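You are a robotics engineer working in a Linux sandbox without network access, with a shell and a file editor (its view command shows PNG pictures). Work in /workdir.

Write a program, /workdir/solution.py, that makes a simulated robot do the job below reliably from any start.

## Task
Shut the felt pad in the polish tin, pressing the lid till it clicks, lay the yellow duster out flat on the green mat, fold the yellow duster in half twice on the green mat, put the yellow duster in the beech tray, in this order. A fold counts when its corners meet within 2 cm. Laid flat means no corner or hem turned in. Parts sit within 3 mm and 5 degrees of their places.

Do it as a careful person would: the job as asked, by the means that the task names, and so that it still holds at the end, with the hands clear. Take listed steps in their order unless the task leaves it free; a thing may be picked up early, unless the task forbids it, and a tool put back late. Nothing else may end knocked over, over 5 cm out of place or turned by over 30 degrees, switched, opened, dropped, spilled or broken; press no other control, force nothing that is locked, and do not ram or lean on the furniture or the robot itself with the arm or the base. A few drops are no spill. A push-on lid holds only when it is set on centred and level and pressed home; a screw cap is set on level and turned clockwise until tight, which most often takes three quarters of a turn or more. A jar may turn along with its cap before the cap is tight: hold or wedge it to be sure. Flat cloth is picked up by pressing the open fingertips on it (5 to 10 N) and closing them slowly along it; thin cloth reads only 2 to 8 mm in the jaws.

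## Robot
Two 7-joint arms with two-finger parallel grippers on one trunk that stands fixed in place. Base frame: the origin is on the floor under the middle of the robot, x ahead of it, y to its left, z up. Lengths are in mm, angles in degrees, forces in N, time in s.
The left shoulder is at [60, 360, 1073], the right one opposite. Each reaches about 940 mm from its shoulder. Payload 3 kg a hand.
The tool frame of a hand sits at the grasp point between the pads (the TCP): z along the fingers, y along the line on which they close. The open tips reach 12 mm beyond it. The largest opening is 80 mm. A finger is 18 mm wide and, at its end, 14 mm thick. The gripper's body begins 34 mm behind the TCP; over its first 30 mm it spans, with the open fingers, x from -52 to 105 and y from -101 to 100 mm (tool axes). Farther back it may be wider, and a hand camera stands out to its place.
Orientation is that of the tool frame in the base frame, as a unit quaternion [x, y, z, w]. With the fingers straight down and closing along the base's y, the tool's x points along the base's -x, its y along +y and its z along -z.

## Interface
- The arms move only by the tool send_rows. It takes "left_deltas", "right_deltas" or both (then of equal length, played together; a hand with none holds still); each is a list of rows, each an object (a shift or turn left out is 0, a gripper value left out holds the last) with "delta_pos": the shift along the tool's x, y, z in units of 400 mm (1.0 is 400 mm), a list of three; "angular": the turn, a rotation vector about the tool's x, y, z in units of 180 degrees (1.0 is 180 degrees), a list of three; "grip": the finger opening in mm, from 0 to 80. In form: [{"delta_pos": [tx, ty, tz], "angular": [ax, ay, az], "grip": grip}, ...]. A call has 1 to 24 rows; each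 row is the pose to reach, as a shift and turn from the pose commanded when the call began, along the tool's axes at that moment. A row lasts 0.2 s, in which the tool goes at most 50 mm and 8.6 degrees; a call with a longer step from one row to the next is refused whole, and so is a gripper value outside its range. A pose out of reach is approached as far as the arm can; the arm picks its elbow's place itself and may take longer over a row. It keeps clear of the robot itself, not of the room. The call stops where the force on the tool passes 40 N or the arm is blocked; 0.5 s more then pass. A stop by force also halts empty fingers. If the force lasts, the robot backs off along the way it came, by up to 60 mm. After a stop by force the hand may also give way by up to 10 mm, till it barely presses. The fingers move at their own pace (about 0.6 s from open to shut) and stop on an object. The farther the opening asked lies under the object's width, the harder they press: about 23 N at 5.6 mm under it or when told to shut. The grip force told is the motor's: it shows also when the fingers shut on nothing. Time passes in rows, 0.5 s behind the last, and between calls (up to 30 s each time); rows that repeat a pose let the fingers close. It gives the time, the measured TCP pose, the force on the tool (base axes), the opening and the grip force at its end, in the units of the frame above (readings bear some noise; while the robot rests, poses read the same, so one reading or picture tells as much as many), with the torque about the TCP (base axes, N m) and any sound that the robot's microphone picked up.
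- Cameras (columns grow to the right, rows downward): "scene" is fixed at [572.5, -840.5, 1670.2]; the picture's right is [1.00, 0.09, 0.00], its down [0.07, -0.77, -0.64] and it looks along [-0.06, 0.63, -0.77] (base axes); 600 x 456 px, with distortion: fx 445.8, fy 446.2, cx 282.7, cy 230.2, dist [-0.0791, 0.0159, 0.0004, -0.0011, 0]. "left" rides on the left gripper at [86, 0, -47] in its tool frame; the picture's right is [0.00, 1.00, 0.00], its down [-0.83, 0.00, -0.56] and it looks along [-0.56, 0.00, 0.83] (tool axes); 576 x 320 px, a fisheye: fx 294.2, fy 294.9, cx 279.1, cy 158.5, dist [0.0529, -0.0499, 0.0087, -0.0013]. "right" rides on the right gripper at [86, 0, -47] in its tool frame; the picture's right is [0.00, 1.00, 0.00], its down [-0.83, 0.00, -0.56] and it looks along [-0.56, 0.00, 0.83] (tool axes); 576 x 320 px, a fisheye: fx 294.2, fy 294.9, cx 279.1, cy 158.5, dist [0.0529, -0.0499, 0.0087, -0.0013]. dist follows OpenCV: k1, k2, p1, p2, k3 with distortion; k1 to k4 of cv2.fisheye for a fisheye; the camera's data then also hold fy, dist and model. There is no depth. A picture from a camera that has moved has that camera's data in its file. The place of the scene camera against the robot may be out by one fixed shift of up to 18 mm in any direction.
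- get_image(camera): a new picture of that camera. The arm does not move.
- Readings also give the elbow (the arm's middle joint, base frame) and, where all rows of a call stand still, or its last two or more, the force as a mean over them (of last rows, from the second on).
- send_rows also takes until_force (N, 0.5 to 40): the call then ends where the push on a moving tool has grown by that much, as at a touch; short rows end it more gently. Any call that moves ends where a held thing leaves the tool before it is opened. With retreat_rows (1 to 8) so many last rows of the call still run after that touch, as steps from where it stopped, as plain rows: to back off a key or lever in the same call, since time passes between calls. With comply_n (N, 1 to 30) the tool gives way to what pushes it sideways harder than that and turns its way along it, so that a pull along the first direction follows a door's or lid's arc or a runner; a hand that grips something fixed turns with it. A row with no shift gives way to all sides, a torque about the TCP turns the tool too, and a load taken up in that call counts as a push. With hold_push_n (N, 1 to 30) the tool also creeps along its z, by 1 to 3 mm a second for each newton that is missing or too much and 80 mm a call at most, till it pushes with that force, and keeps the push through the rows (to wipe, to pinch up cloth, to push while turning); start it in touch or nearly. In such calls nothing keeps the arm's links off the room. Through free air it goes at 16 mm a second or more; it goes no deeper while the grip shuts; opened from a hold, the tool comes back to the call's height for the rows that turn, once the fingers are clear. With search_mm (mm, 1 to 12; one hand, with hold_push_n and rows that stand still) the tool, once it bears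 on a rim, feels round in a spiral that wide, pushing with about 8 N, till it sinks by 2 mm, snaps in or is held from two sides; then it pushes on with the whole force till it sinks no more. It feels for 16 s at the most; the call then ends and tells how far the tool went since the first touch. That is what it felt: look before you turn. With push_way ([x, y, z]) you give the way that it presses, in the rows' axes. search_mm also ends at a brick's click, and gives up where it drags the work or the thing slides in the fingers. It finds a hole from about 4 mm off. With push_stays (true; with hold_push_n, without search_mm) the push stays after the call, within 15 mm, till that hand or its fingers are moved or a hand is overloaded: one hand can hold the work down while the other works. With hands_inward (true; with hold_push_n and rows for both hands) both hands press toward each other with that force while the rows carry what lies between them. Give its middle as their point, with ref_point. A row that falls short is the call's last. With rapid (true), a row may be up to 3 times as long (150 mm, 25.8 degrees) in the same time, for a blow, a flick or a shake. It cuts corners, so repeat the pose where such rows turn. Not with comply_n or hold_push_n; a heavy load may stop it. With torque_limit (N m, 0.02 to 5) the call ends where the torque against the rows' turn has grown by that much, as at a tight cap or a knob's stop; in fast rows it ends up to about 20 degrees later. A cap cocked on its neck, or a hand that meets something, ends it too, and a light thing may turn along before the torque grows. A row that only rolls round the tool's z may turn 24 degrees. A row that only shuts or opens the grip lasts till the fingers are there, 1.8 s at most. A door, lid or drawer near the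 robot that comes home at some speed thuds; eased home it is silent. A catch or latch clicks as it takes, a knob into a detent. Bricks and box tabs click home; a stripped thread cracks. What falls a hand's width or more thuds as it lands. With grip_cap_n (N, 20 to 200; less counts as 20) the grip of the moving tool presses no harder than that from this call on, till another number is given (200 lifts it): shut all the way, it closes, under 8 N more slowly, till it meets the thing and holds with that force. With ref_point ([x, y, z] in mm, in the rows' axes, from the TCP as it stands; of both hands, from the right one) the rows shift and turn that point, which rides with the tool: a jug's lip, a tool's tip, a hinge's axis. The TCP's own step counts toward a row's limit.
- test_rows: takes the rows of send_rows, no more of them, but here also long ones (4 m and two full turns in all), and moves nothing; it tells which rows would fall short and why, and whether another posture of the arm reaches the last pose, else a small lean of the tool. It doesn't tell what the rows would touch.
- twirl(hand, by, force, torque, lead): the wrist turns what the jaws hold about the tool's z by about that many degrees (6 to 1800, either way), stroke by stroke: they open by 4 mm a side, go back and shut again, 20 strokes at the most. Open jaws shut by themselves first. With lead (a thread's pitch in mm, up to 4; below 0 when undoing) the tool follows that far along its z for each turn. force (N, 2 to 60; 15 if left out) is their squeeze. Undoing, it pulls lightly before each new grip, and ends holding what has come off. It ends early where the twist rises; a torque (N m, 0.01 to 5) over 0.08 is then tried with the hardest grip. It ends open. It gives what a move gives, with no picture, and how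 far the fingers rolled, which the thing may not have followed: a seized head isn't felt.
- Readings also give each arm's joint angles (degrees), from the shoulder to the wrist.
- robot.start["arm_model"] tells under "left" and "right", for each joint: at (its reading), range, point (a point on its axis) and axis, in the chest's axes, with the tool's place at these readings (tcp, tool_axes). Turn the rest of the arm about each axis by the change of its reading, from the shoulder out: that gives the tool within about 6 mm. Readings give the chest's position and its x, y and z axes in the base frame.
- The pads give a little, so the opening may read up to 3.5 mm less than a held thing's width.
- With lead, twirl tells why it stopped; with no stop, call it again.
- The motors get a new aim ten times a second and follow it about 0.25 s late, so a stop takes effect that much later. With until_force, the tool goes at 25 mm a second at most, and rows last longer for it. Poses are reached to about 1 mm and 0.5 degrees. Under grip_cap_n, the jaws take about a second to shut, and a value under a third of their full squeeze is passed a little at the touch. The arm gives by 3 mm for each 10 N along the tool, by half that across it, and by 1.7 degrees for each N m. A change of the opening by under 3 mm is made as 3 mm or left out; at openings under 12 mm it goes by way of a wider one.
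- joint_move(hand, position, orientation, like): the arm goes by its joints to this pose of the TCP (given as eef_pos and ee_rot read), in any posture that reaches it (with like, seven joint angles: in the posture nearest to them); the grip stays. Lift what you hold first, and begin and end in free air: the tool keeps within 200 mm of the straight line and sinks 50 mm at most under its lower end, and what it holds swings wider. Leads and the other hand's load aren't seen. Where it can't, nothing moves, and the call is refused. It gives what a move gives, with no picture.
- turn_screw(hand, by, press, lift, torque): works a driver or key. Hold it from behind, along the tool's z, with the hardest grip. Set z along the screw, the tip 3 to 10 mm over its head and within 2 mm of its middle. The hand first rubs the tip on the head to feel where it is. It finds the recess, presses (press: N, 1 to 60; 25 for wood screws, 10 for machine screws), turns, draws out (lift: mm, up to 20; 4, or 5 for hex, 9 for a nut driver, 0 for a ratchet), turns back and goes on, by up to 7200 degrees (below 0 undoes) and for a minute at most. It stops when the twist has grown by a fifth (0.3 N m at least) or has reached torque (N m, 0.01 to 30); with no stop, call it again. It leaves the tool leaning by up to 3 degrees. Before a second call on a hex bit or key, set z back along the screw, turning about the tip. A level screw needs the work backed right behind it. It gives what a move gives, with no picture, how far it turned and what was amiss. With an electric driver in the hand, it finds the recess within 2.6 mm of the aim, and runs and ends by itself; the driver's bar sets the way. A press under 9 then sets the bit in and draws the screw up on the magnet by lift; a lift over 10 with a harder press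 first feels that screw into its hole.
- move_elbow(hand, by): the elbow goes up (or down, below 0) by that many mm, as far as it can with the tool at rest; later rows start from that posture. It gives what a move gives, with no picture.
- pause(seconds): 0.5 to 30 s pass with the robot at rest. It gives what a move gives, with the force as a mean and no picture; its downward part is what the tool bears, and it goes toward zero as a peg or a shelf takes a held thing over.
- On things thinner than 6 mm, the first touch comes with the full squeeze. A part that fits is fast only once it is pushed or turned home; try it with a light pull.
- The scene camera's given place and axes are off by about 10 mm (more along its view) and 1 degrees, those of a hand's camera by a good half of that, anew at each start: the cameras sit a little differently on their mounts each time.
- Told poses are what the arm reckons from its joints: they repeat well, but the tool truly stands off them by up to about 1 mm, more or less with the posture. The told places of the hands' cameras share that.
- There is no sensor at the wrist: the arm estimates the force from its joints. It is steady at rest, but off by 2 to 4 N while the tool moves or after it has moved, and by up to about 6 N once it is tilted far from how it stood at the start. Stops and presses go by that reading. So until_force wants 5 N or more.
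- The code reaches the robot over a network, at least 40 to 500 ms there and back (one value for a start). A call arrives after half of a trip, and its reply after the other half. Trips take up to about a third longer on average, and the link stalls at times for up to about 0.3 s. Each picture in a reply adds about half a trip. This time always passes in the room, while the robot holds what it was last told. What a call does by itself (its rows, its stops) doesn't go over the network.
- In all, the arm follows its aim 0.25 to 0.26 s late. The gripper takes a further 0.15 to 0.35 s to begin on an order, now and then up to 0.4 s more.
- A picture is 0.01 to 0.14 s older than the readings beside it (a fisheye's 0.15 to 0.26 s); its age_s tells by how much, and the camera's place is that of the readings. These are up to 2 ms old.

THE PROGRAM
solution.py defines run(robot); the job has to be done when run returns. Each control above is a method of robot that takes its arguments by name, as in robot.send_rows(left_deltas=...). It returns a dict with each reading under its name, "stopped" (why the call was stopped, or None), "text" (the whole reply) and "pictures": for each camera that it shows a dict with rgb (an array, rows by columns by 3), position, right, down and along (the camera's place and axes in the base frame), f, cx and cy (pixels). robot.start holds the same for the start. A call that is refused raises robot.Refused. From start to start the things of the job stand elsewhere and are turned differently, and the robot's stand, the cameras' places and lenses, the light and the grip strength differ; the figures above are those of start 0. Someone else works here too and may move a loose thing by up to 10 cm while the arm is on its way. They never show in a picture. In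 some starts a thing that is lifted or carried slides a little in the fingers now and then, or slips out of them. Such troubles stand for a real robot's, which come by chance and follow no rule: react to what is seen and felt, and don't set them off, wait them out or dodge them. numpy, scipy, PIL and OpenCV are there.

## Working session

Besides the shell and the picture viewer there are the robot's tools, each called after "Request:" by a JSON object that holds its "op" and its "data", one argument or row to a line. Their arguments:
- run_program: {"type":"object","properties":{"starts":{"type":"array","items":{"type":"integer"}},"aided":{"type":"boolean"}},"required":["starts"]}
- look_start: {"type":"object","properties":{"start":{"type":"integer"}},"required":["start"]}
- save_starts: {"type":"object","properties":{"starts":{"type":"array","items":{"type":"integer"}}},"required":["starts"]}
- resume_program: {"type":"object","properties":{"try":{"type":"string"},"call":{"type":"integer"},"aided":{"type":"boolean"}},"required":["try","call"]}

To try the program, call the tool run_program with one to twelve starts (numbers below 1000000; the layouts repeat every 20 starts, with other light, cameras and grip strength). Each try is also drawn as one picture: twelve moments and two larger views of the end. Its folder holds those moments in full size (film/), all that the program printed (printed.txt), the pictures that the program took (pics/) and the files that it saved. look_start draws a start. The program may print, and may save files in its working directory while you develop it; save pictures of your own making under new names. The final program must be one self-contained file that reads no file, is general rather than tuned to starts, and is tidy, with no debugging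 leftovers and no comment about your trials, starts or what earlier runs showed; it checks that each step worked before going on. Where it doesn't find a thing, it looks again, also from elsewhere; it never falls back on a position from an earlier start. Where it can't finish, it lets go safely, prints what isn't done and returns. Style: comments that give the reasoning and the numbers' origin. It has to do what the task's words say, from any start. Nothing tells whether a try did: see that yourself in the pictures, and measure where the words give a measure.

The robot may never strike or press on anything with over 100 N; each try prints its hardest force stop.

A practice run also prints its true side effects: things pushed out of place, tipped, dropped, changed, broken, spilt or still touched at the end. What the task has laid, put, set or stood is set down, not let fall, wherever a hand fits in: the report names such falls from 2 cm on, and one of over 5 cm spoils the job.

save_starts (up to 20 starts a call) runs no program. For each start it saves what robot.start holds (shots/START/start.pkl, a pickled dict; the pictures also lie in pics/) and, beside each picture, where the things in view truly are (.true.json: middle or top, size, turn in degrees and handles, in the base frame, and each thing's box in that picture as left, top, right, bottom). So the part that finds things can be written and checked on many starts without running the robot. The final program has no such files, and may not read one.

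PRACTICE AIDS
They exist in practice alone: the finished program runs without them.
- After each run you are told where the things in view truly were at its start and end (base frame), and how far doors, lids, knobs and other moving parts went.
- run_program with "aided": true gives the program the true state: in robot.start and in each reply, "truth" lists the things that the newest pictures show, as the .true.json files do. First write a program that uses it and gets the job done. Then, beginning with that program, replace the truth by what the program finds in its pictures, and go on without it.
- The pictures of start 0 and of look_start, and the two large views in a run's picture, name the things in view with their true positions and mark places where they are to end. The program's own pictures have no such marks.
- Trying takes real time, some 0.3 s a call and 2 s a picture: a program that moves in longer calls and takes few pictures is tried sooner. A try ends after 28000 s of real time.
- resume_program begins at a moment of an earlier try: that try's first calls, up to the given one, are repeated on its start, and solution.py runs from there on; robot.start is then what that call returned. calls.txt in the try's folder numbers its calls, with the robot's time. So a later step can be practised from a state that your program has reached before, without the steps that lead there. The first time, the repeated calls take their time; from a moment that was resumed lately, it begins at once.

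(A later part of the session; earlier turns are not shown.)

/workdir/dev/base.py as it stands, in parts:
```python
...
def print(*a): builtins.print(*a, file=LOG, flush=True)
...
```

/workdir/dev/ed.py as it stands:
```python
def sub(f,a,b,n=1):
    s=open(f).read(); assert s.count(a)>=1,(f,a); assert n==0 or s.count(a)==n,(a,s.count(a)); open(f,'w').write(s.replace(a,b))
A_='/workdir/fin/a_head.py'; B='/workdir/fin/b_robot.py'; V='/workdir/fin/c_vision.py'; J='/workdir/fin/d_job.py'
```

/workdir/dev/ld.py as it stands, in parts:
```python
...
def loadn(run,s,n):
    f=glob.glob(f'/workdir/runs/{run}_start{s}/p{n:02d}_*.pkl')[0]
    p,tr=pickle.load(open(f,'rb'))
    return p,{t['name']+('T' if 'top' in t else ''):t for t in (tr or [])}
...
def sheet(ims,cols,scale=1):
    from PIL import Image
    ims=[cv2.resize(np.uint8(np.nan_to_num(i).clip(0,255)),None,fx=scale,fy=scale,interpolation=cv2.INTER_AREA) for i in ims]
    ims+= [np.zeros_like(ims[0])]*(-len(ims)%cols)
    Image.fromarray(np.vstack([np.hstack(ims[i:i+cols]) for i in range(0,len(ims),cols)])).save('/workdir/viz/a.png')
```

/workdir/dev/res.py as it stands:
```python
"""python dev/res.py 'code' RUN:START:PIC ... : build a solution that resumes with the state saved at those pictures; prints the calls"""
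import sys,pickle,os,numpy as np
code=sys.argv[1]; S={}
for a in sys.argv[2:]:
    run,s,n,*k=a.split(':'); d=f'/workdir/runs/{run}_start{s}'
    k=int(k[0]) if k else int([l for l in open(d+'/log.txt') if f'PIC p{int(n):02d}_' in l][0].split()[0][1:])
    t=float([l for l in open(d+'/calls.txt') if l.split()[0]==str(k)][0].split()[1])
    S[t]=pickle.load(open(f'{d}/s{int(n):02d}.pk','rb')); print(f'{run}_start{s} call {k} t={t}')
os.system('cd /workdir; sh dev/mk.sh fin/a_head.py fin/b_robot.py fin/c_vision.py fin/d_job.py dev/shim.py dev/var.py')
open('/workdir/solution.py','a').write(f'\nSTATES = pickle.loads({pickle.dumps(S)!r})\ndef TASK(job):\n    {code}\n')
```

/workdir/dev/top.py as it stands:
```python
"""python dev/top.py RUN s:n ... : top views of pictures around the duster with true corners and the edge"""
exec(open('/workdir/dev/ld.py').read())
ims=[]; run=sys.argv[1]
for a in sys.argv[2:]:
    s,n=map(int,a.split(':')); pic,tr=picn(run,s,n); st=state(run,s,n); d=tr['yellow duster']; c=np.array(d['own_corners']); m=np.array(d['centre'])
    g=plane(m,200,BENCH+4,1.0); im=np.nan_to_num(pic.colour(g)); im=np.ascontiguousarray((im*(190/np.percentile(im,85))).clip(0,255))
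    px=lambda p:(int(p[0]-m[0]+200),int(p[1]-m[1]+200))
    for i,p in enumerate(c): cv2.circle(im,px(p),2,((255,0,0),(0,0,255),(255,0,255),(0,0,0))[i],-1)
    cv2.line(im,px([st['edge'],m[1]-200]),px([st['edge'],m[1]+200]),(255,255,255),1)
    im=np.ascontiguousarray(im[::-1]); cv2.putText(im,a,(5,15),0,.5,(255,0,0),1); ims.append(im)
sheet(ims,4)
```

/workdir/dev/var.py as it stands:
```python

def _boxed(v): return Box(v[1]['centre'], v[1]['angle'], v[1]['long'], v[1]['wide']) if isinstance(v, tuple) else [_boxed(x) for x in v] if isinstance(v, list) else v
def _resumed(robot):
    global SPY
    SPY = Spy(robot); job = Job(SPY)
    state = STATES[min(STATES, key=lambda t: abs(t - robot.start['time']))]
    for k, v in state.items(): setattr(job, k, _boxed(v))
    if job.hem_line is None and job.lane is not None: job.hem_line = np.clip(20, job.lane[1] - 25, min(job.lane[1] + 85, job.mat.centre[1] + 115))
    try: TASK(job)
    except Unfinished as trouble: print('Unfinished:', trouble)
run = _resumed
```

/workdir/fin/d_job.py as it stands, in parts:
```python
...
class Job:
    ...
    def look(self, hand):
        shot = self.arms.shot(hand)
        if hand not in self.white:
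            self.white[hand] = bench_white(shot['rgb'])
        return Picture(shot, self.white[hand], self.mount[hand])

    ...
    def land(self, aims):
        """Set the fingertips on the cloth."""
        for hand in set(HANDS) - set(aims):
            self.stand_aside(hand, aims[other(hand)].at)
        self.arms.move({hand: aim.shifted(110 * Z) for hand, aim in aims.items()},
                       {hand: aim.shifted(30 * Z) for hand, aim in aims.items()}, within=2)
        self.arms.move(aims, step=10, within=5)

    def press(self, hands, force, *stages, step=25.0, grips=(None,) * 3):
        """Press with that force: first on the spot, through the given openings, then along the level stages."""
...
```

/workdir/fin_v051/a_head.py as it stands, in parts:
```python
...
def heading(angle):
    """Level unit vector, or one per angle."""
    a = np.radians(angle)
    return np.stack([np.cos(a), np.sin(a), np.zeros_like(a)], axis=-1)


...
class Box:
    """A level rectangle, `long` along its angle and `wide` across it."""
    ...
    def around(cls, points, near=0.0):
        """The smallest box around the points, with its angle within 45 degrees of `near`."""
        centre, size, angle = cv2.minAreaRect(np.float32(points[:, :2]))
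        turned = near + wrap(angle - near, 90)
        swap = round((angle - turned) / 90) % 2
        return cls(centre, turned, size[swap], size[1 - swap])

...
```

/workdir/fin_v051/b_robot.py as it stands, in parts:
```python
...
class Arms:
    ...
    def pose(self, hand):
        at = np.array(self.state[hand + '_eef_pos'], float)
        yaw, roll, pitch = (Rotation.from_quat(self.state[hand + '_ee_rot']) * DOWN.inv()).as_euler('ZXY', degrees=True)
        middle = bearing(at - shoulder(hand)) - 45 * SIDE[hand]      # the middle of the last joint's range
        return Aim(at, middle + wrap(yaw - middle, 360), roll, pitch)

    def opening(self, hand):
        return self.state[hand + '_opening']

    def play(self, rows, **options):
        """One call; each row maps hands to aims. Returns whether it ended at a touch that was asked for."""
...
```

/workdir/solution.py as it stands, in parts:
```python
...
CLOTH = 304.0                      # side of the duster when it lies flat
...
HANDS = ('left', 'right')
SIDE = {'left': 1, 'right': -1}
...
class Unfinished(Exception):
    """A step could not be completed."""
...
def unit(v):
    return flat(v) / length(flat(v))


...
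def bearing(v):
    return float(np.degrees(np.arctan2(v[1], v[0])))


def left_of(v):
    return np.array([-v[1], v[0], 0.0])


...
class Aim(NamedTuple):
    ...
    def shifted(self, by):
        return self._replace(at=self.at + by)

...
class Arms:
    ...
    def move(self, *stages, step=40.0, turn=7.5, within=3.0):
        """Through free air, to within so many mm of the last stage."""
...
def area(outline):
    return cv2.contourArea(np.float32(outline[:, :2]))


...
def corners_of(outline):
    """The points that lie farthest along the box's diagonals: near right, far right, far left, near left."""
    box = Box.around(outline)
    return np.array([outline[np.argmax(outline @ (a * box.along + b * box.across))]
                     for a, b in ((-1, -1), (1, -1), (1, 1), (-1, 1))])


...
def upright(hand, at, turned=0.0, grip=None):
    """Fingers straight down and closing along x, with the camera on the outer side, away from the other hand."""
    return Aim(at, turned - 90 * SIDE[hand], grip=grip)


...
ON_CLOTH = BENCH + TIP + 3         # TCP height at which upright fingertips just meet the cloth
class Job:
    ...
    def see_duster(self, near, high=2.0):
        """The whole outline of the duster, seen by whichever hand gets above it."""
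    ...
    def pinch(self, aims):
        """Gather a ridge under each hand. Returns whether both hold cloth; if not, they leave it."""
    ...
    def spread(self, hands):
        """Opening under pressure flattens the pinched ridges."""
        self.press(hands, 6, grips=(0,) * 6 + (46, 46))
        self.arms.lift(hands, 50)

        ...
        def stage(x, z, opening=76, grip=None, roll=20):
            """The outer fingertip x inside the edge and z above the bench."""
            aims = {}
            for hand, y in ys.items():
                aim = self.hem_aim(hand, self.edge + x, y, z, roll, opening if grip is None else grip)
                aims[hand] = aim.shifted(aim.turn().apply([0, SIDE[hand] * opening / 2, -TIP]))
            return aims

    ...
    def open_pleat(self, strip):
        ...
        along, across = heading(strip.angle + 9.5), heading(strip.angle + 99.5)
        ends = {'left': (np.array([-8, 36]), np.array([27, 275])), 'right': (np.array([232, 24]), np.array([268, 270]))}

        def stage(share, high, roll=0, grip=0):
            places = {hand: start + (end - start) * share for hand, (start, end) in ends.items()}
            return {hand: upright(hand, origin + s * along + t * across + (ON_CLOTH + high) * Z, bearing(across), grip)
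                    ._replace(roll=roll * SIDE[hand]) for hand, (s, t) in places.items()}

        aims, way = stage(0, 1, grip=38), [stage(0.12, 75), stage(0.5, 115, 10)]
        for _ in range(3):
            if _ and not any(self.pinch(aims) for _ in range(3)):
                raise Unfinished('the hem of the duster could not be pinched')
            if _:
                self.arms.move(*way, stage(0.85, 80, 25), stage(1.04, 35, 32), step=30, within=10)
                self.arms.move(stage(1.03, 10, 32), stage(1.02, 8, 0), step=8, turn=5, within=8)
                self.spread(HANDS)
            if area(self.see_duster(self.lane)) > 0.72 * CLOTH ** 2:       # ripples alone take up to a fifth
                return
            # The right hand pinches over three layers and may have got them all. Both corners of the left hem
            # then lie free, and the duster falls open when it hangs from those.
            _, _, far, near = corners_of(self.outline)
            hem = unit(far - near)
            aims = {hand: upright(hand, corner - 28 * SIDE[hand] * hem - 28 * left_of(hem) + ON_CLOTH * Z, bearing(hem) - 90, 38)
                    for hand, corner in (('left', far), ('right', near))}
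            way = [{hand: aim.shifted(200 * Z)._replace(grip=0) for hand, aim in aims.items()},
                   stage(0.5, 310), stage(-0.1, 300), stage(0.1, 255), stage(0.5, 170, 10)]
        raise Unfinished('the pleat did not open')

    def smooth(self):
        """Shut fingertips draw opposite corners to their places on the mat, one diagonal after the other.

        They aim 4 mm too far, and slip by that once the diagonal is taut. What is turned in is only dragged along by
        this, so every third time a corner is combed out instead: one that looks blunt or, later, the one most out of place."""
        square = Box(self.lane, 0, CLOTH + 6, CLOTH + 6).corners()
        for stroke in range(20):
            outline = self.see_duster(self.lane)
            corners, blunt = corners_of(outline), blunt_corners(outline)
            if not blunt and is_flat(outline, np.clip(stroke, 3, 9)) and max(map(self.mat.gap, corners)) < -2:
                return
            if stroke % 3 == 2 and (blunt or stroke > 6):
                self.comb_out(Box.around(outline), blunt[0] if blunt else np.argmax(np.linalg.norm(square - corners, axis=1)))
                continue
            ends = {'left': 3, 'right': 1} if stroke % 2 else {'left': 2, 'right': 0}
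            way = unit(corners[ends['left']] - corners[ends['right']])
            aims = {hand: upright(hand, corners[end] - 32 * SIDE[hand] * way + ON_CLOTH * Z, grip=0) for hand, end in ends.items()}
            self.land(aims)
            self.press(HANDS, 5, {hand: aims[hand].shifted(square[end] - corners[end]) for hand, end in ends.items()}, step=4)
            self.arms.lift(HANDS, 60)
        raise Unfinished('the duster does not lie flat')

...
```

Request:
{"op": "resume_program", "data": {
  "try": "053_start266",
  "call": 185,
  "aided": true
}}

```text
start 266: the program ran to its end; ended at 392 s after 28 calls; force stops 0; side effects: none; picture: runs/066_start266/film.png
truly, at the start (base frame, mm): polish tin middle [787.0, -346.0, 760.0], turned 105.0 degrees; felt pad middle [702.0, -525.0, 749.0], turned -6.0 degrees; red tin lid middle [544.0, -532.0, 748.0], turned 169.0 degrees; yellow duster middle [516.0, 184.0, 765.0], its own corners [[393.0, 129.0, 761.0], [346.0, 195.0, 761.0], [642.0, 242.0, 773.0], [688.0, 169.0, 761.0]], 37% lying open; green mat top [538.0, -100.0, 740.0], turned -90.0 degrees; beech tray top [520.0, -326.0, 746.0], turned -94.0 degrees; polished walnut board middle [509.0, 154.0, 750.0], turned -97.0 degrees; raised ash panel middle [563.0, 385.0, 808.0], turned -90.0 degrees; beech tray middle [520.0, -326.0, 753.0], turned -94.0 degrees; raised ash panel middle [633.0, 385.0, 808.0], turned -90.0 degrees; oak end rail middle [418.0, 360.0, 750.0], turned -91.0 degrees; oak double grooved rail middle [418.0, 430.0, 750.0], turned -88.0 degrees
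truly, at the end (base frame, mm): polish tin middle [791.0, -346.0, 760.0], turned 107.0 degrees; red tin lid middle [791.0, -346.0, 778.0], turned 174.0 degrees; yellow duster middle [606.0, -108.0, 749.0], its own corners [[682.0, -256.0, 742.0], [683.0, -2.0, 741.0], [475.0, -23.0, 745.0], [460.0, -207.0, 741.0]], 51% lying open; green mat top [538.0, -100.0, 740.0], turned -90.0 degrees; beech tray top [520.0, -436.0, 746.0], turned -90.0 degrees; polished walnut board middle [509.0, 154.0, 750.0], turned -97.0 degrees; raised ash panel middle [633.0, 385.0, 808.0], turned -90.0 degrees; beech tray middle [520.0, -436.0, 753.0], turned -90.0 degrees; raised ash panel middle [563.0, 385.0, 808.0], turned -90.0 degrees; oak end rail middle [418.0, 360.0, 750.0], turned -91.0 degrees
Unfinished: a place is out of reach
```

```bash
cd /workdir; for d in runs/066_*; do echo $d; grep -a "PIC\|pinch\|short" $d/log.txt | cut -c1-260; done; rm viz/a.png; python dev/top.py 066 266:2 266:3 266:4
```

```text
runs/066_start266
#6 PIC p01_TASK-see_duster right ([[455, -105, 741], [666, 12, 741], [663, -291, 741], [538, -251, 741]], 0.47, 767.0)
#9 PIC p02_open_pleat-see_duster right ([[455, -105, 741], [666, 12, 741], [663, -291, 741], [538, -251, 741]], 0.47, 767.0)
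#10 t=341.6 pinch/land n=14  l [639.4, -19.3, 782.9] F[-3, 0, 0] o38.0 r [495.2, -114.4, 785.0] F[-1, -1, 0] o38.4   
#11 t=342.8 pinch/land n=1  l [639.3, -22.0, 785.2] F[0, 2, -1] o38.0 r [496.5, -113.8, 785.2] F[1, 0, -1] o38.4   
#12 t=344.6 pinch/land n=4  l [639.7, -20.7, 755.0] F[-1, 0, 0] o38.0 r [495.8, -114.1, 754.8] F[-2, 0, -2] o38.4   
#13 t=351.1 pinch/press n=4 {'hold_push_n': 7} l [640.1, -22.2, 754.8] F[-2, 0, 7] o3.5 r [496.3, -113.9, 753.6] F[-1, 1, 7] o2.6   
#14 t=352.5 open_pleat/pinch n=2  l [640.1, -21.7, 754.9] F[-3, 0, 4] o3.5 r [496.2, -114.1, 753.7] F[0, 2, 2] o2.6   
#25 PIC p03_open_pleat-see_duster right ([[682, -256, 742], [683, -2, 741], [475, -23, 745], [460, -207, 741]], 0.51, 778.0)
#26 t=388.2 pinch/land n=17  l [650.2, 9.5, 881.1] F[-1, -1, 0] o37.6 r [512.3, -54.0, 889.1] F[1, -1, 1] o38.2   ['left hand out of reach, approached as far as the arm can: row 14 (row 14: the arm would meet the other arm; short by 17.0 mm and 5.0 degrees)', 
#27 t=390.5 pinch/land n=6  l [657.1, -1.7, 848.3] F[0, 2, 0] o37.6 r [511.4, -50.3, 837.5] F[-1, 1, 0] o38.2   ['left hand out of reach, approached as far as the arm can: row 3 (row 3: the arm would meet the other arm; short by 16.0 mm and 2.0 degrees)']
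#28 t=391.7 pinch/land n=4  l [657.6, -2.1, 847.0] F[-1, 2, 1] o37.6 r [510.2, -50.2, 824.7] F[0, 0, -1] o38.2   ['left hand out of reach, approached as far as the arm can: row 1 (row 1: the arm would meet the other arm; short by 15.0 mm and 2.0 degrees)']Traceback (most recent call last):
  File "/workdir/dev/top.py", line 5, in <module>
    s,n=map(int,a.split(':')); pic,tr=picn(run,s,n); st=state(run,s,n); d=tr['yellow duster']; c=np.array(d['own_corners']); m=np.array(d['centre'])
                                      ~~~~^^^^^^^^^
  File "<string>", line 15, in picn
  File "<string>", line 10, in loadn
IndexError: list index out of range
```

View /workdir/viz/a.png

```text
The path /workdir/viz/a.png does not exist. Please provide a valid path.
```

```bash
cd /workdir; python dev/top.py 066 266:2 266:3
```

```text
(no output)
```

View /workdir/viz/a.png

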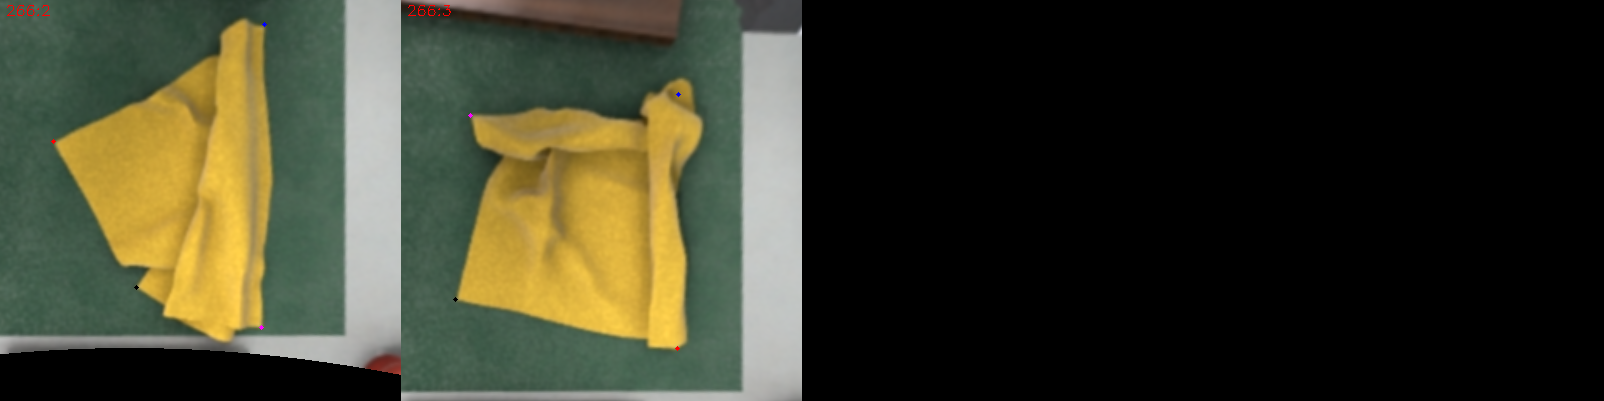

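```bash
cd /workdir; python - <<'E'
exec(open('/workdir/dev/ed.py').read())
sub(J,'''        aims, way = stage(0, 1, grip=38), [stage(0.12, 75), stage(0.5, 115, 10)]
        for _ in range(3):
            if not any(self.pinch(aims) for _ in range(3)):
                raise Unfinished('the hem of the duster could not be pinched')
            # The fingers come down pointing outward, and the hem with them, so that it does not land under the cloth.
            self.arms.move(*way, stage(0.85, 80, 25), stage(1.04, 35, 32), step=30, within=10)
            self.arms.move(stage(1.03, 10, 32), stage(1.02, 8, 0), step=8, turn=5, within=8)
            self.spread(HANDS)
            if area(self.see_duster(self.lane)) > 0.72 * CLOTH ** 2:       # ripples alone take up to a fifth
                return
            # The right hand pinches over three layers and may have got them all. Both corners of the left hem
            # then lie free, and the duster falls open when it hangs from those.
            _, _, far, near = corners_of(self.outline)
            hem = unit(far - near)
            aims = {hand: upright(hand, corner - 28 * SIDE[hand] * hem - 28 * left_of(hem) + ON_CLOTH * Z, bearing(hem) - 90, 38)
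                    for hand, corner in (('left', far), ('right', near))}
            way = [{hand: aim.shifted(200 * Z)._replace(grip=0) for hand, aim in aims.items()},
                   stage(0.5, 310), stage(-0.1, 300), stage(0.1, 255), stage(0.5, 170, 10)]
        raise Unfinished('the pleat did not open')
''','''        def carry(aims, way, landing):
            if not any(self.pinch(aims) for _ in range(3)):
                raise Unfinished('the hem of the duster could not be pinched')
            self.arms.move(*way, step=30, within=10)
            self.arms.move(*landing, step=8, turn=5, within=8)
            self.spread(HANDS)

        # The fingers come down pointing outward, and the hem with them, so that it does not land under the cloth.
        carry(stage(0, 1, grip=38), [stage(0.12, 75), stage(0.5, 115, 10), stage(0.85, 80, 25), stage(1.04, 35, 32)],
              [stage(1.03, 10, 32), stage(1.02, 8, 0)])
        # Ripples take up to a fifth of the area. If more is missing, the right hand has got all three layers under it.
        # Both corners of the left hem then lie free, and the duster falls open when it hangs from those.
        if area(self.see_duster(self.lane)) < 0.72 * CLOTH ** 2:
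            _, _, far, near = corners_of(self.outline)
            hem = unit(far - near)
            aims = {hand: upright(hand, corner - 24 * SIDE[hand] * hem - 26 * left_of(hem) + ON_CLOTH * Z, bearing(hem) - 90, 34)
                    for hand, corner in (('left', far), ('right', near))}
            carry(aims, [{hand: aim.shifted(200 * Z)._replace(grip=0) for hand, aim in aims.items()}, stage(0.5, 310), stage(1, 300),
                         stage(0.5, 170, -10), stage(0.15, 80, -25), stage(-0.04, 35, -32)], [stage(-0.03, 10, -32), stage(-0.02, 8, 0)])
''')
sub(J,"            if stroke % 3 == 2 and (blunt or stroke > 6):","            if stroke % 3 == 2 and (blunt or stroke > 6) and area(outline) > 0.85 * CLOTH ** 2:")
E
python dev/res.py "job.open_pleat($(cat /tmp/strip.txt)); job.persist(job.smooth, lambda: job.arms.lift(HANDS, 60), 2)" 053:266:37:185; sed -i 's/^        carry(stage(0, 1, grip=38), /        (stage(0, 1, grip=38), /' solution.py
```

```text
053_start266 call 185 t=323.7
```

Request:
{"op": "resume_program", "data": {
  "try": "053_start266",
  "call": 185,
  "aided": true
}}

```text
start 266: the program ran to its end; ended at 715 s after 190 calls; force stops 2, the hardest at 52 N; side effects: pk tray is still touched; picture: runs/067_start266/film.png
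truly, at the start (base frame, mm): polish tin middle [787.0, -346.0, 760.0], turned 105.0 degrees; felt pad middle [702.0, -525.0, 749.0], turned -6.0 degrees; red tin lid middle [544.0, -532.0, 748.0], turned 169.0 degrees; yellow duster middle [516.0, 184.0, 765.0], its own corners [[393.0, 129.0, 761.0], [346.0, 195.0, 761.0], [642.0, 242.0, 773.0], [688.0, 169.0, 761.0]], 37% lying open; green mat top [538.0, -100.0, 740.0], turned -90.0 degrees; beech tray top [520.0, -326.0, 746.0], turned -94.0 degrees; polished walnut board middle [509.0, 154.0, 750.0], turned -97.0 degrees; raised ash panel middle [563.0, 385.0, 808.0], turned -90.0 degrees; beech tray middle [520.0, -326.0, 753.0], turned -94.0 degrees; raised ash panel middle [633.0, 385.0, 808.0], turned -90.0 degrees; oak end rail middle [418.0, 360.0, 750.0], turned -91.0 degrees; oak double grooved rail middle [418.0, 430.0, 750.0], turned -88.0 degrees
truly, at the end (base frame, mm): polish tin middle [791.0, -346.0, 760.0], turned 107.0 degrees; red tin lid middle [791.0, -346.0, 778.0], turned 174.0 degrees; yellow duster middle [559.0, -173.0, 743.0], its own corners [[374.0, -285.0, 741.0], [445.0, 2.0, 742.0], [726.0, -68.0, 741.0], [620.0, -262.0, 741.0]], 86% lying open; green mat top [538.0, -100.0, 740.0], turned -90.0 degrees; beech tray top [520.0, -436.0, 746.0], turned -90.0 degrees; beech tray middle [520.0, -436.0, 753.0], turned -90.0 degrees; raised ash panel middle [563.0, 385.0, 808.0], turned -90.0 degrees; oak end rail middle [418.0, 360.0, 750.0], turned -91.0 degrees; polished walnut board middle [509.0, 154.0, 750.0], turned -97.0 degrees
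Trying again: a move was stopped (stopped in row 3 (right hand): the force on the tool passed its limit at 52 N (the readings are from after the stop); the commanded pose is now the measured one).
Unfinished: a move was stopped (stopped in row 3 (right hand): the force on the tool passed its limit at 40 N (the readings are from after the stop); the commanded pose is now the measured one)
```

```bash
cd /workdir; for d in runs/067_*; do echo $d; grep -a "PIC\|carry/pinch\|short" $d/log.txt | cut -c1-160; done; rm viz/a.png; python dev/top.py 067 266:2 266:3 266:4 266:5
```

```text
runs/067_start266
#6 PIC p01_open_pleat-see_duster right ([[455, -105, 741], [666, 12, 741], [663, -291, 741], [538, -251, 741]], 0.47, 767.0)
#11 t=348.7 carry/pinch n=2  l [642.4, -18.5, 754.8] F[1, 1, 4] o6.9 r [493.7, -112.4, 753.8] F[-1, 2, 4] o0.0   
#13 t=352.8 carry/pinch n=2  l [641.3, -17.9, 810.8] F[-1, 2, 0] o33.9 r [493.9, -112.7, 811.4] F[0, 0, 0] o34.1   
#14 t=353.9 carry/pinch n=1  l [643.0, -18.4, 815.4] F[-1, 1, -3] o33.9 r [494.1, -112.5, 813.5] F[-2, 2, -2] o34.1   
#18 t=362.0 carry/pinch n=2  l [641.4, -17.3, 755.3] F[1, 0, 3] o2.5 r [493.0, -111.7, 753.9] F[-2, 0, 5] o1.6   
#29 PIC p02_smooth-see_duster right ([[362, -235, 741], [382, 66, 744], [645, -14, 741], [523, -213, 741]], 0.78, 783.0)
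#40 PIC p03_smooth-see_duster right ([[384, -277, 741], [381, 24, 744], [689, 30, 742], [570, -191, 741]], 0.84, 764.0)
#52 PIC p04_smooth-see_duster right ([[383, -291, 741], [433, 5, 742], [720, -67, 741], [616, -263, 741]], 0.88, 759.0)
#55 PIC p05_smooth-see_duster right ([[383, -291, 741], [433, 5, 742], [720, -67, 741], [616, -263, 741]], 0.88, 759.0)
#63 PIC p06_smooth-see_duster right ([[383, -291, 741], [433, 5, 742], [720, -67, 741], [616, -263, 741]], 0.88, 759.0)
#66 PIC p07_smooth-see_duster right ([[383, -291, 741], [433, 5, 742], [720, -67, 741], [616, -263, 741]], 0.88, 759.0)
#78 PIC p08_smooth-see_duster right ([[389, -279, 741], [419, 16, 742], [688, 36, 742], [613, -205, 741]], 0.84, 761.0)
#89 PIC p09_smooth-see_duster right ([[460, -310, 741], [421, -16, 742], [702, 18, 741], [673, -230, 741]], 0.88, 755.0)
#92 PIC p10_smooth-see_duster right ([[460, -310, 741], [421, -16, 742], [702, 18, 741], [673, -230, 741]], 0.88, 755.0)
#117 PIC p11_smooth-see_duster right ([[471, -316, 741], [418, -19, 743], [715, 10, 741], [678, -228, 741]], 0.89, 751.0)
#120 PIC p12_smooth-see_duster right ([[471, -316, 741], [418, -19, 743], [715, 10, 741], [678, -228, 741]], 0.89, 751.0)
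#131 PIC p13_smooth-see_duster right ([[463, -310, 741], [420, -18, 742], [706, 16, 741], [675, -229, 741]], 0.89, 752.0)
#134 PIC p14_smooth-see_duster right ([[463, -310, 741], [420, -18, 742], [706, 16, 741], [675, -229, 741]], 0.89, 752.0)
#146 PIC p15_smooth-see_duster right ([[382, -275, 741], [417, -3, 741], [693, 30, 741], [622, -208, 741]], 0.82, 764.0)
#157 PIC p16_smooth-see_duster right ([[377, -286, 741], [436, 2, 742], [723, -64, 741], [622, -261, 741]], 0.88, 755.0)
#160 PIC p17_smooth-see_duster right ([[377, -286, 741], [436, 2, 742], [723, -64, 741], [622, -261, 741]], 0.88, 755.0)
#172 PIC p18_smooth-see_duster right ([[387, -281, 741], [428, 7, 742], [691, 33, 741], [621, -205, 741]], 0.82, 760.0)
#185 PIC p19_smooth-see_duster right ([[374, -285, 741], [445, 2, 742], [726, -68, 741], [620, -262, 741]], 0.86, 757.0)
#188 PIC p20_smooth-see_duster right ([[374, -285, 741], [445, 2, 742], [726, -68, 741], [620, -262, 741]], 0.86, 757.0)
```

View /workdir/viz/a.png

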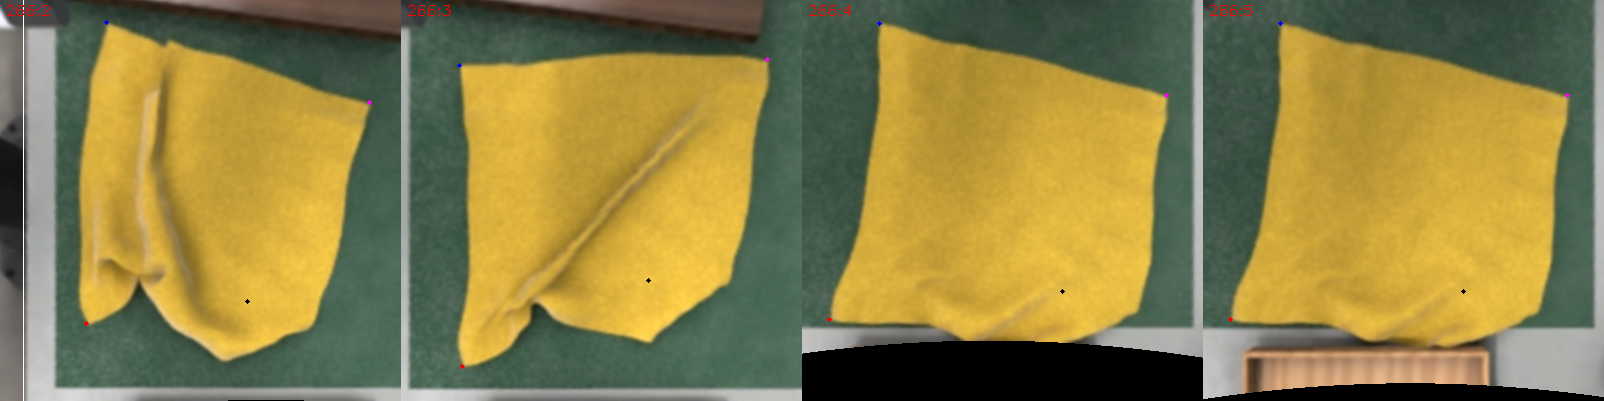

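```bash
cd /workdir; cat > dev/var_pinch.py <<'E'

def _probe(job, trials):
    """repeated right-hand pinches along a fresh pleat"""
    strip = Box.around(job.see_duster(job.lane - 140 * X, 6), -100)
    origin = strip.centre - 125 * strip.along - 51 * strip.across
    along, across = heading(strip.angle + 9.5), heading(strip.angle + 99.5)
    A = job.arms
    for s, t, force, gap in trials:
        aim = upright('right', origin + s * along + t * across + (ON_CLOTH + 1) * Z, bearing(across), gap)
        job.land({'right': aim})
        job.press(['right'], force, grips=(None, None, None, 0))
        A.play([{'right': A.pose('right').shifted(2 * Z)._replace(grip=0)}] * 2)
        o = A.opening('right')
        A.move({'right': aim.shifted(25 * Z)._replace(grip=0)}, step=8); o2 = A.opening('right')
        job.look('right')
        A.move({'right': aim.shifted(5 * Z)._replace(grip=0)}, step=8)
        job.spread(['right'])
        print(s, t, force, gap, '->', o, o2, end=' | ')
E
sed -i 's#dev/shim.py dev/var.py#dev/shim.py dev/var.py dev/var_pinch.py#' dev/res.py; python dev/res.py "_probe(job,[(232,24,16,38),(150,27,5,38),(70,30,16,38),(190,25,10,38),(110,28,7,38),(232,24,5,38)])" 053:266:37 053:260:$(grep -a "PIC.*fetch_duster-see_duster" runs/053_start260/log.txt | tail -1 | sed 's/.*PIC p\([0-9]*\)_.*/\1/')
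```

```text
053_start266 call 176 t=297.1
053_start260 call 135 t=200.7
```

Request:
{"op": "resume_program", "data": {
  "try": "053_start266",
  "call": 176,
  "aided": true
}}

```text
start 266: the program ran to its end; ended at 312 s after 8 calls; force stops 1, the hardest at 40 N; side effects: pk cloth is still touched; picture: runs/068_start266/film.png
truly, at the start (base frame, mm): polish tin middle [787.0, -346.0, 760.0], turned 105.0 degrees; felt pad middle [702.0, -525.0, 749.0], turned -6.0 degrees; red tin lid middle [544.0, -532.0, 748.0], turned 169.0 degrees; yellow duster middle [516.0, 184.0, 765.0], its own corners [[393.0, 129.0, 761.0], [346.0, 195.0, 761.0], [642.0, 242.0, 773.0], [688.0, 169.0, 761.0]], 37% lying open; green mat top [538.0, -100.0, 740.0], turned -90.0 degrees; beech tray top [520.0, -326.0, 746.0], turned -94.0 degrees; polished walnut board middle [509.0, 154.0, 750.0], turned -97.0 degrees; raised ash panel middle [563.0, 385.0, 808.0], turned -90.0 degrees; beech tray middle [520.0, -326.0, 753.0], turned -94.0 degrees; raised ash panel middle [633.0, 385.0, 808.0], turned -90.0 degrees; oak end rail middle [418.0, 360.0, 750.0], turned -91.0 degrees; oak double grooved rail middle [418.0, 430.0, 750.0], turned -88.0 degrees
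truly, at the end (base frame, mm): polish tin middle [791.0, -346.0, 760.0], turned 107.0 degrees; red tin lid middle [791.0, -346.0, 778.0], turned 174.0 degrees; yellow duster middle [399.0, -123.0, 744.0], its own corners [[367.0, 9.0, 741.0], [433.0, 44.0, 741.0], [426.0, -253.0, 747.0], [368.0, -291.0, 741.0]], 38% lying open; green mat top [538.0, -100.0, 740.0], turned -90.0 degrees; beech tray top [520.0, -436.0, 746.0], turned -90.0 degrees; beech tray middle [520.0, -436.0, 753.0], turned -90.0 degrees; polished walnut board middle [509.0, 154.0, 750.0], turned -97.0 degrees; raised ash panel middle [563.0, 385.0, 808.0], turned -90.0 degrees; oak end rail middle [418.0, 360.0, 750.0], turned -91.0 degrees; raised ash panel middle [633.0, 385.0, 808.0], turned -90.0 degrees; oak double grooved rail middle [418.0, 430.0, 750.0], turned -88.0 degrees
Unfinished: a move was stopped (stopped in row 4 (right hand): the force on the tool passed its limit at 40 N (the readings are from after the stop); the commanded pose is now the measured one)
```

```bash
cd /workdir; grep -a "PIC" runs/068_start266/log.txt | cut -c1-160; python - <<'E'
exec(open('/workdir/dev/ld.py').read())
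sheet([loadn('068',266,n)[0]['rgb'][100:,130:430] for n in range(2,8)],3,1.6)
E
```

```text
#3 PIC p01__probe-see_duster left ([[367, 9, 741], [433, 44, 741], [431, -255, 750], [367, -293, 741]], 0.39, 760.0)Traceback (most recent call last):
  File "<stdin>", line 2, in <module>
  File "<string>", line 10, in loadn
IndexError: list index out of range
```

View /workdir/viz/a.png

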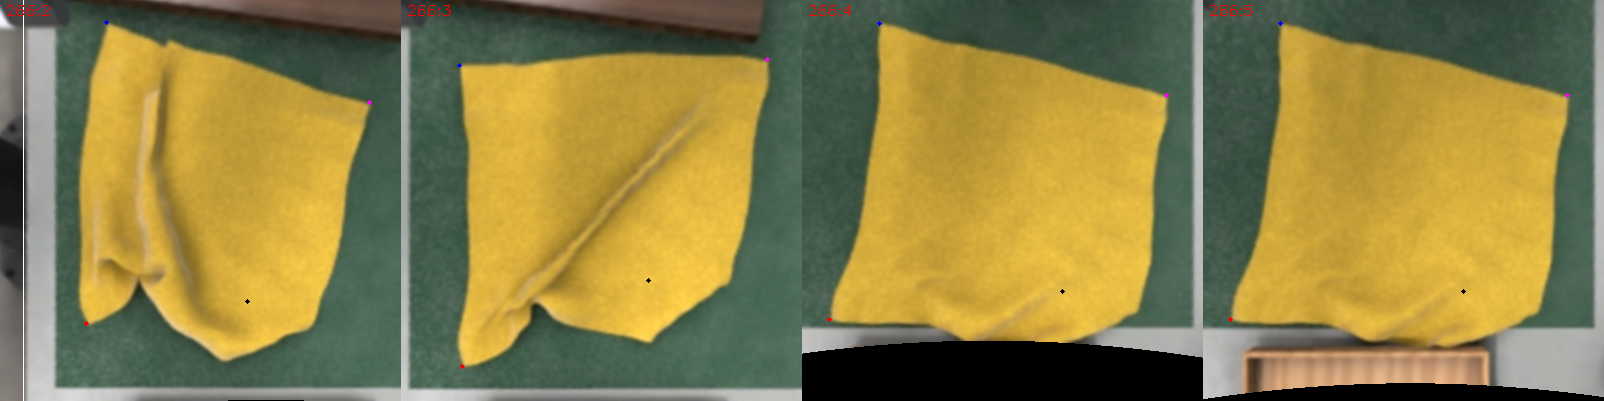

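```bash
cd /workdir; python dev/res.py "_probe(job,[(232,24,11,38),(150,27,3,38),(70,30,11,38),(190,25,4,38),(110,28,7,38),(232,24,4,38)])" 053:266:37 053:260:$(grep -a "PIC.*fetch_duster-see_duster" runs/053_start260/log.txt | tail -1 | sed 's/.*PIC p\([0-9]*\)_.*/\1/')
```

```text
053_start266 call 176 t=297.1
053_start260 call 135 t=200.7
```

Request:
{"op": "resume_program", "data": {
  "try": "053_start266",
  "call": 176,
  "aided": true
}}

```text
start 266: the program ran to its end; ended at 314 s after 8 calls; force stops 1, the hardest at 40 N; side effects: pk cloth is still touched; picture: runs/069_start266/film.png
truly, at the start (base frame, mm): polish tin middle [787.0, -346.0, 760.0], turned 105.0 degrees; felt pad middle [702.0, -525.0, 749.0], turned -6.0 degrees; red tin lid middle [544.0, -532.0, 748.0], turned 169.0 degrees; yellow duster middle [516.0, 184.0, 765.0], its own corners [[393.0, 129.0, 761.0], [346.0, 195.0, 761.0], [642.0, 242.0, 773.0], [688.0, 169.0, 761.0]], 37% lying open; green mat top [538.0, -100.0, 740.0], turned -90.0 degrees; beech tray top [520.0, -326.0, 746.0], turned -94.0 degrees; polished walnut board middle [509.0, 154.0, 750.0], turned -97.0 degrees; raised ash panel middle [563.0, 385.0, 808.0], turned -90.0 degrees; beech tray middle [520.0, -326.0, 753.0], turned -94.0 degrees; raised ash panel middle [633.0, 385.0, 808.0], turned -90.0 degrees; oak end rail middle [418.0, 360.0, 750.0], turned -91.0 degrees; oak double grooved rail middle [418.0, 430.0, 750.0], turned -88.0 degrees
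truly, at the end (base frame, mm): polish tin middle [791.0, -346.0, 760.0], turned 107.0 degrees; red tin lid middle [791.0, -346.0, 778.0], turned 174.0 degrees; yellow duster middle [399.0, -124.0, 744.0], its own corners [[367.0, 9.0, 741.0], [433.0, 44.0, 741.0], [413.0, -255.0, 745.0], [368.0, -292.0, 741.0]], 37% lying open; green mat top [538.0, -100.0, 740.0], turned -90.0 degrees; beech tray top [520.0, -436.0, 746.0], turned -90.0 degrees; beech tray middle [520.0, -436.0, 753.0], turned -90.0 degrees; polished walnut board middle [509.0, 154.0, 750.0], turned -97.0 degrees; raised ash panel middle [563.0, 385.0, 808.0], turned -90.0 degrees; oak end rail middle [418.0, 360.0, 750.0], turned -91.0 degrees; raised ash panel middle [633.0, 385.0, 808.0], turned -90.0 degrees; oak double grooved rail middle [418.0, 430.0, 750.0], turned -88.0 degrees
Unfinished: a move was stopped (stopped in row 4 (right hand): the force on the tool passed its limit at 40 N (the readings are from after the stop); the commanded pose is now the measured one)
```

```bash
cd /workdir; rm viz/a.png; grep -a "PIC\|_probe/press" runs/069_start266/log.txt | cut -c1-160; python - <<'E'
exec(open('/workdir/dev/ld.py').read())
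sheet([loadn('069',266,n)[0]['rgb'][100:,130:430] for n in range(2,len(glob.glob('/workdir/runs/069_start266/p*.pkl'))+1)],3,1.6)
E
```

```text
#3 PIC p01__probe-see_duster left ([[367, 9, 741], [433, 44, 741], [431, -255, 750], [367, -293, 741]], 0.39, 760.0)
#8 t=314.0 _probe/press n=4 {'hold_push_n': 11} r [396.4, -223.1, 755.6] F[0, -1, 4] o2.5 stopped in row 4 (right hand): the force on the tool passed its limit Traceback (most recent call last):
  File "<stdin>", line 2, in <module>
  File "<string>", line 20, in sheet
IndexError: list index out of range
```

View /workdir/viz/a.png

```text
The path /workdir/viz/a.png does not exist. Please provide a valid path.
```

```bash
cd /workdir; grep -a -A12 "^#8 " runs/069_start266/log.txt | cut -c1-500; python dev/res.py "_probe(job,[(232,24,4,38),(150,27,3,38),(70,30,5,38),(190,25,2,38),(110,28,4,38),(232,24,4,38),(150,27,7,38)])" 053:266:37 053:260:$(grep -a "PIC.*fetch_duster-see_duster" runs/053_start260/log.txt | tail -1 | sed 's/.*PIC p\([0-9]*\)_.*/\1/')
```

```text
#8 t=314.0 _probe/press n=4 {'hold_push_n': 11} r [396.4, -223.1, 755.6] F[0, -1, 4] o2.5 stopped in row 4 (right hand): the force on the tool passed its limit at 40 N (the readings are from after the stop); the commanded pose is now the measured one  
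053_start266 call 176 t=297.1
053_start260 call 135 t=200.7
```

Request:
{"op": "resume_program", "data": {
  "try": "053_start266",
  "call": 176,
  "aided": true
}}

```text
start 266: the program ran to its end; ended at 463 s after 77 calls; force stops 0; side effects: none; picture: runs/070_start266/film.png
truly, at the start (base frame, mm): polish tin middle [787.0, -346.0, 760.0], turned 105.0 degrees; felt pad middle [702.0, -525.0, 749.0], turned -6.0 degrees; red tin lid middle [544.0, -532.0, 748.0], turned 169.0 degrees; yellow duster middle [516.0, 184.0, 765.0], its own corners [[393.0, 129.0, 761.0], [346.0, 195.0, 761.0], [642.0, 242.0, 773.0], [688.0, 169.0, 761.0]], 37% lying open; green mat top [538.0, -100.0, 740.0], turned -90.0 degrees; beech tray top [520.0, -326.0, 746.0], turned -94.0 degrees; polished walnut board middle [509.0, 154.0, 750.0], turned -97.0 degrees; raised ash panel middle [563.0, 385.0, 808.0], turned -90.0 degrees; beech tray middle [520.0, -326.0, 753.0], turned -94.0 degrees; raised ash panel middle [633.0, 385.0, 808.0], turned -90.0 degrees; oak end rail middle [418.0, 360.0, 750.0], turned -91.0 degrees; oak double grooved rail middle [418.0, 430.0, 750.0], turned -88.0 degrees
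truly, at the end (base frame, mm): polish tin middle [791.0, -346.0, 760.0], turned 107.0 degrees; red tin lid middle [791.0, -346.0, 778.0], turned 174.0 degrees; yellow duster middle [403.0, -131.0, 745.0], its own corners [[373.0, 6.0, 741.0], [429.0, 34.0, 741.0], [426.0, -262.0, 749.0], [358.0, -290.0, 741.0]], 39% lying open; green mat top [538.0, -100.0, 740.0], turned -90.0 degrees; beech tray top [520.0, -436.0, 746.0], turned -90.0 degrees; raised ash panel middle [563.0, 385.0, 808.0], turned -90.0 degrees; raised ash panel middle [633.0, 385.0, 808.0], turned -90.0 degrees; oak end rail middle [418.0, 360.0, 750.0], turned -91.0 degrees; oak double grooved rail middle [418.0, 430.0, 750.0], turned -88.0 degrees; polished walnut board middle [509.0, 154.0, 750.0], turned -97.0 degrees; beech tray middle [520.0, -436.0, 753.0], turned -90.0 degrees
232 24 4 38 -> 2.3 2.3 | 150 27 3 38 -> 2.3 2.3 | 70 30 5 38 -> 2.2 2.2 | 190 25 2 38 -> 2.3 2.3 | 110 28 4 38 -> 2.3 2.3 | 232 24 4 38 -> 2.3 2.3 | 150 27 7 38 -> 2.3 2.3 |
```

```bash
cd /workdir; grep -a "PIC\|_probe/press" runs/070_start266/log.txt | cut -c1-160; python - <<'E'
exec(open('/workdir/dev/ld.py').read())
sheet([loadn('070',266,n)[0]['rgb'][100:,130:430] for n in range(2,len(glob.glob('/workdir/runs/070_start266/p*.pkl'))+1)],4,1.3)
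E
```

```text
#3 PIC p01__probe-see_duster left ([[367, 9, 741], [433, 44, 741], [431, -255, 750], [367, -293, 741]], 0.39, 760.0)
#8 t=316.4 _probe/press n=4 {'hold_push_n': 4} r [395.9, -223.6, 755.5] F[1, 0, 4] o2.3   
#12 PIC p02_TASK-_probe right ([[368, 9, 741], [433, 44, 741], [410, -254, 757], [366, -293, 741]], 0.37, 784.0)
#19 t=340.9 _probe/press n=4 {'hold_push_n': 3} r [396.8, -141.5, 755.3] F[0, -2, 3] o2.3   
#23 PIC p03_TASK-_probe right ([[368, 9, 741], [442, 35, 741], [425, -252, 746], [352, -291, 741]], 0.37, 781.0)
#30 t=359.5 _probe/press n=4 {'hold_push_n': 5} r [399.4, -61.3, 755.3] F[0, 0, 4] o2.2   
#34 PIC p04_TASK-_probe right ([[368, 12, 741], [428, 30, 741], [416, -254, 749], [352, -289, 741]], 0.39, 782.0)
#40 t=381.6 _probe/press n=4 {'hold_push_n': 2} r [396.2, -181.9, 755.6] F[-2, 0, 3] o2.3   
#44 PIC p05_TASK-_probe right ([[372, 8, 741], [430, 36, 741], [430, -245, 758], [356, -290, 741]], 0.38, 781.0)
#50 t=403.2 _probe/press n=4 {'hold_push_n': 4} r [398.1, -101.2, 755.2] F[-2, -1, 4] o2.3   
#54 PIC p06_TASK-_probe right ([[372, 8, 741], [435, 33, 741], [436, -257, 747], [363, -291, 741]], 0.37, 782.0)
#60 t=425.2 _probe/press n=4 {'hold_push_n': 4} r [395.3, -224.0, 755.5] F[-1, -2, 4] o2.3   
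#64 PIC p07_TASK-_probe right ([[372, 8, 741], [431, 41, 741], [405, -256, 765], [362, -290, 741]], 0.37, 781.0)
#70 t=451.6 _probe/press n=4 {'hold_push_n': 7} r [396.4, -141.0, 755.1] F[-1, -1, 7] o2.3   
#74 PIC p08_TASK-_probe right ([[373, 7, 741], [436, 33, 741], [430, -258, 745], [356, -291, 741]], 0.37, 781.0)
```

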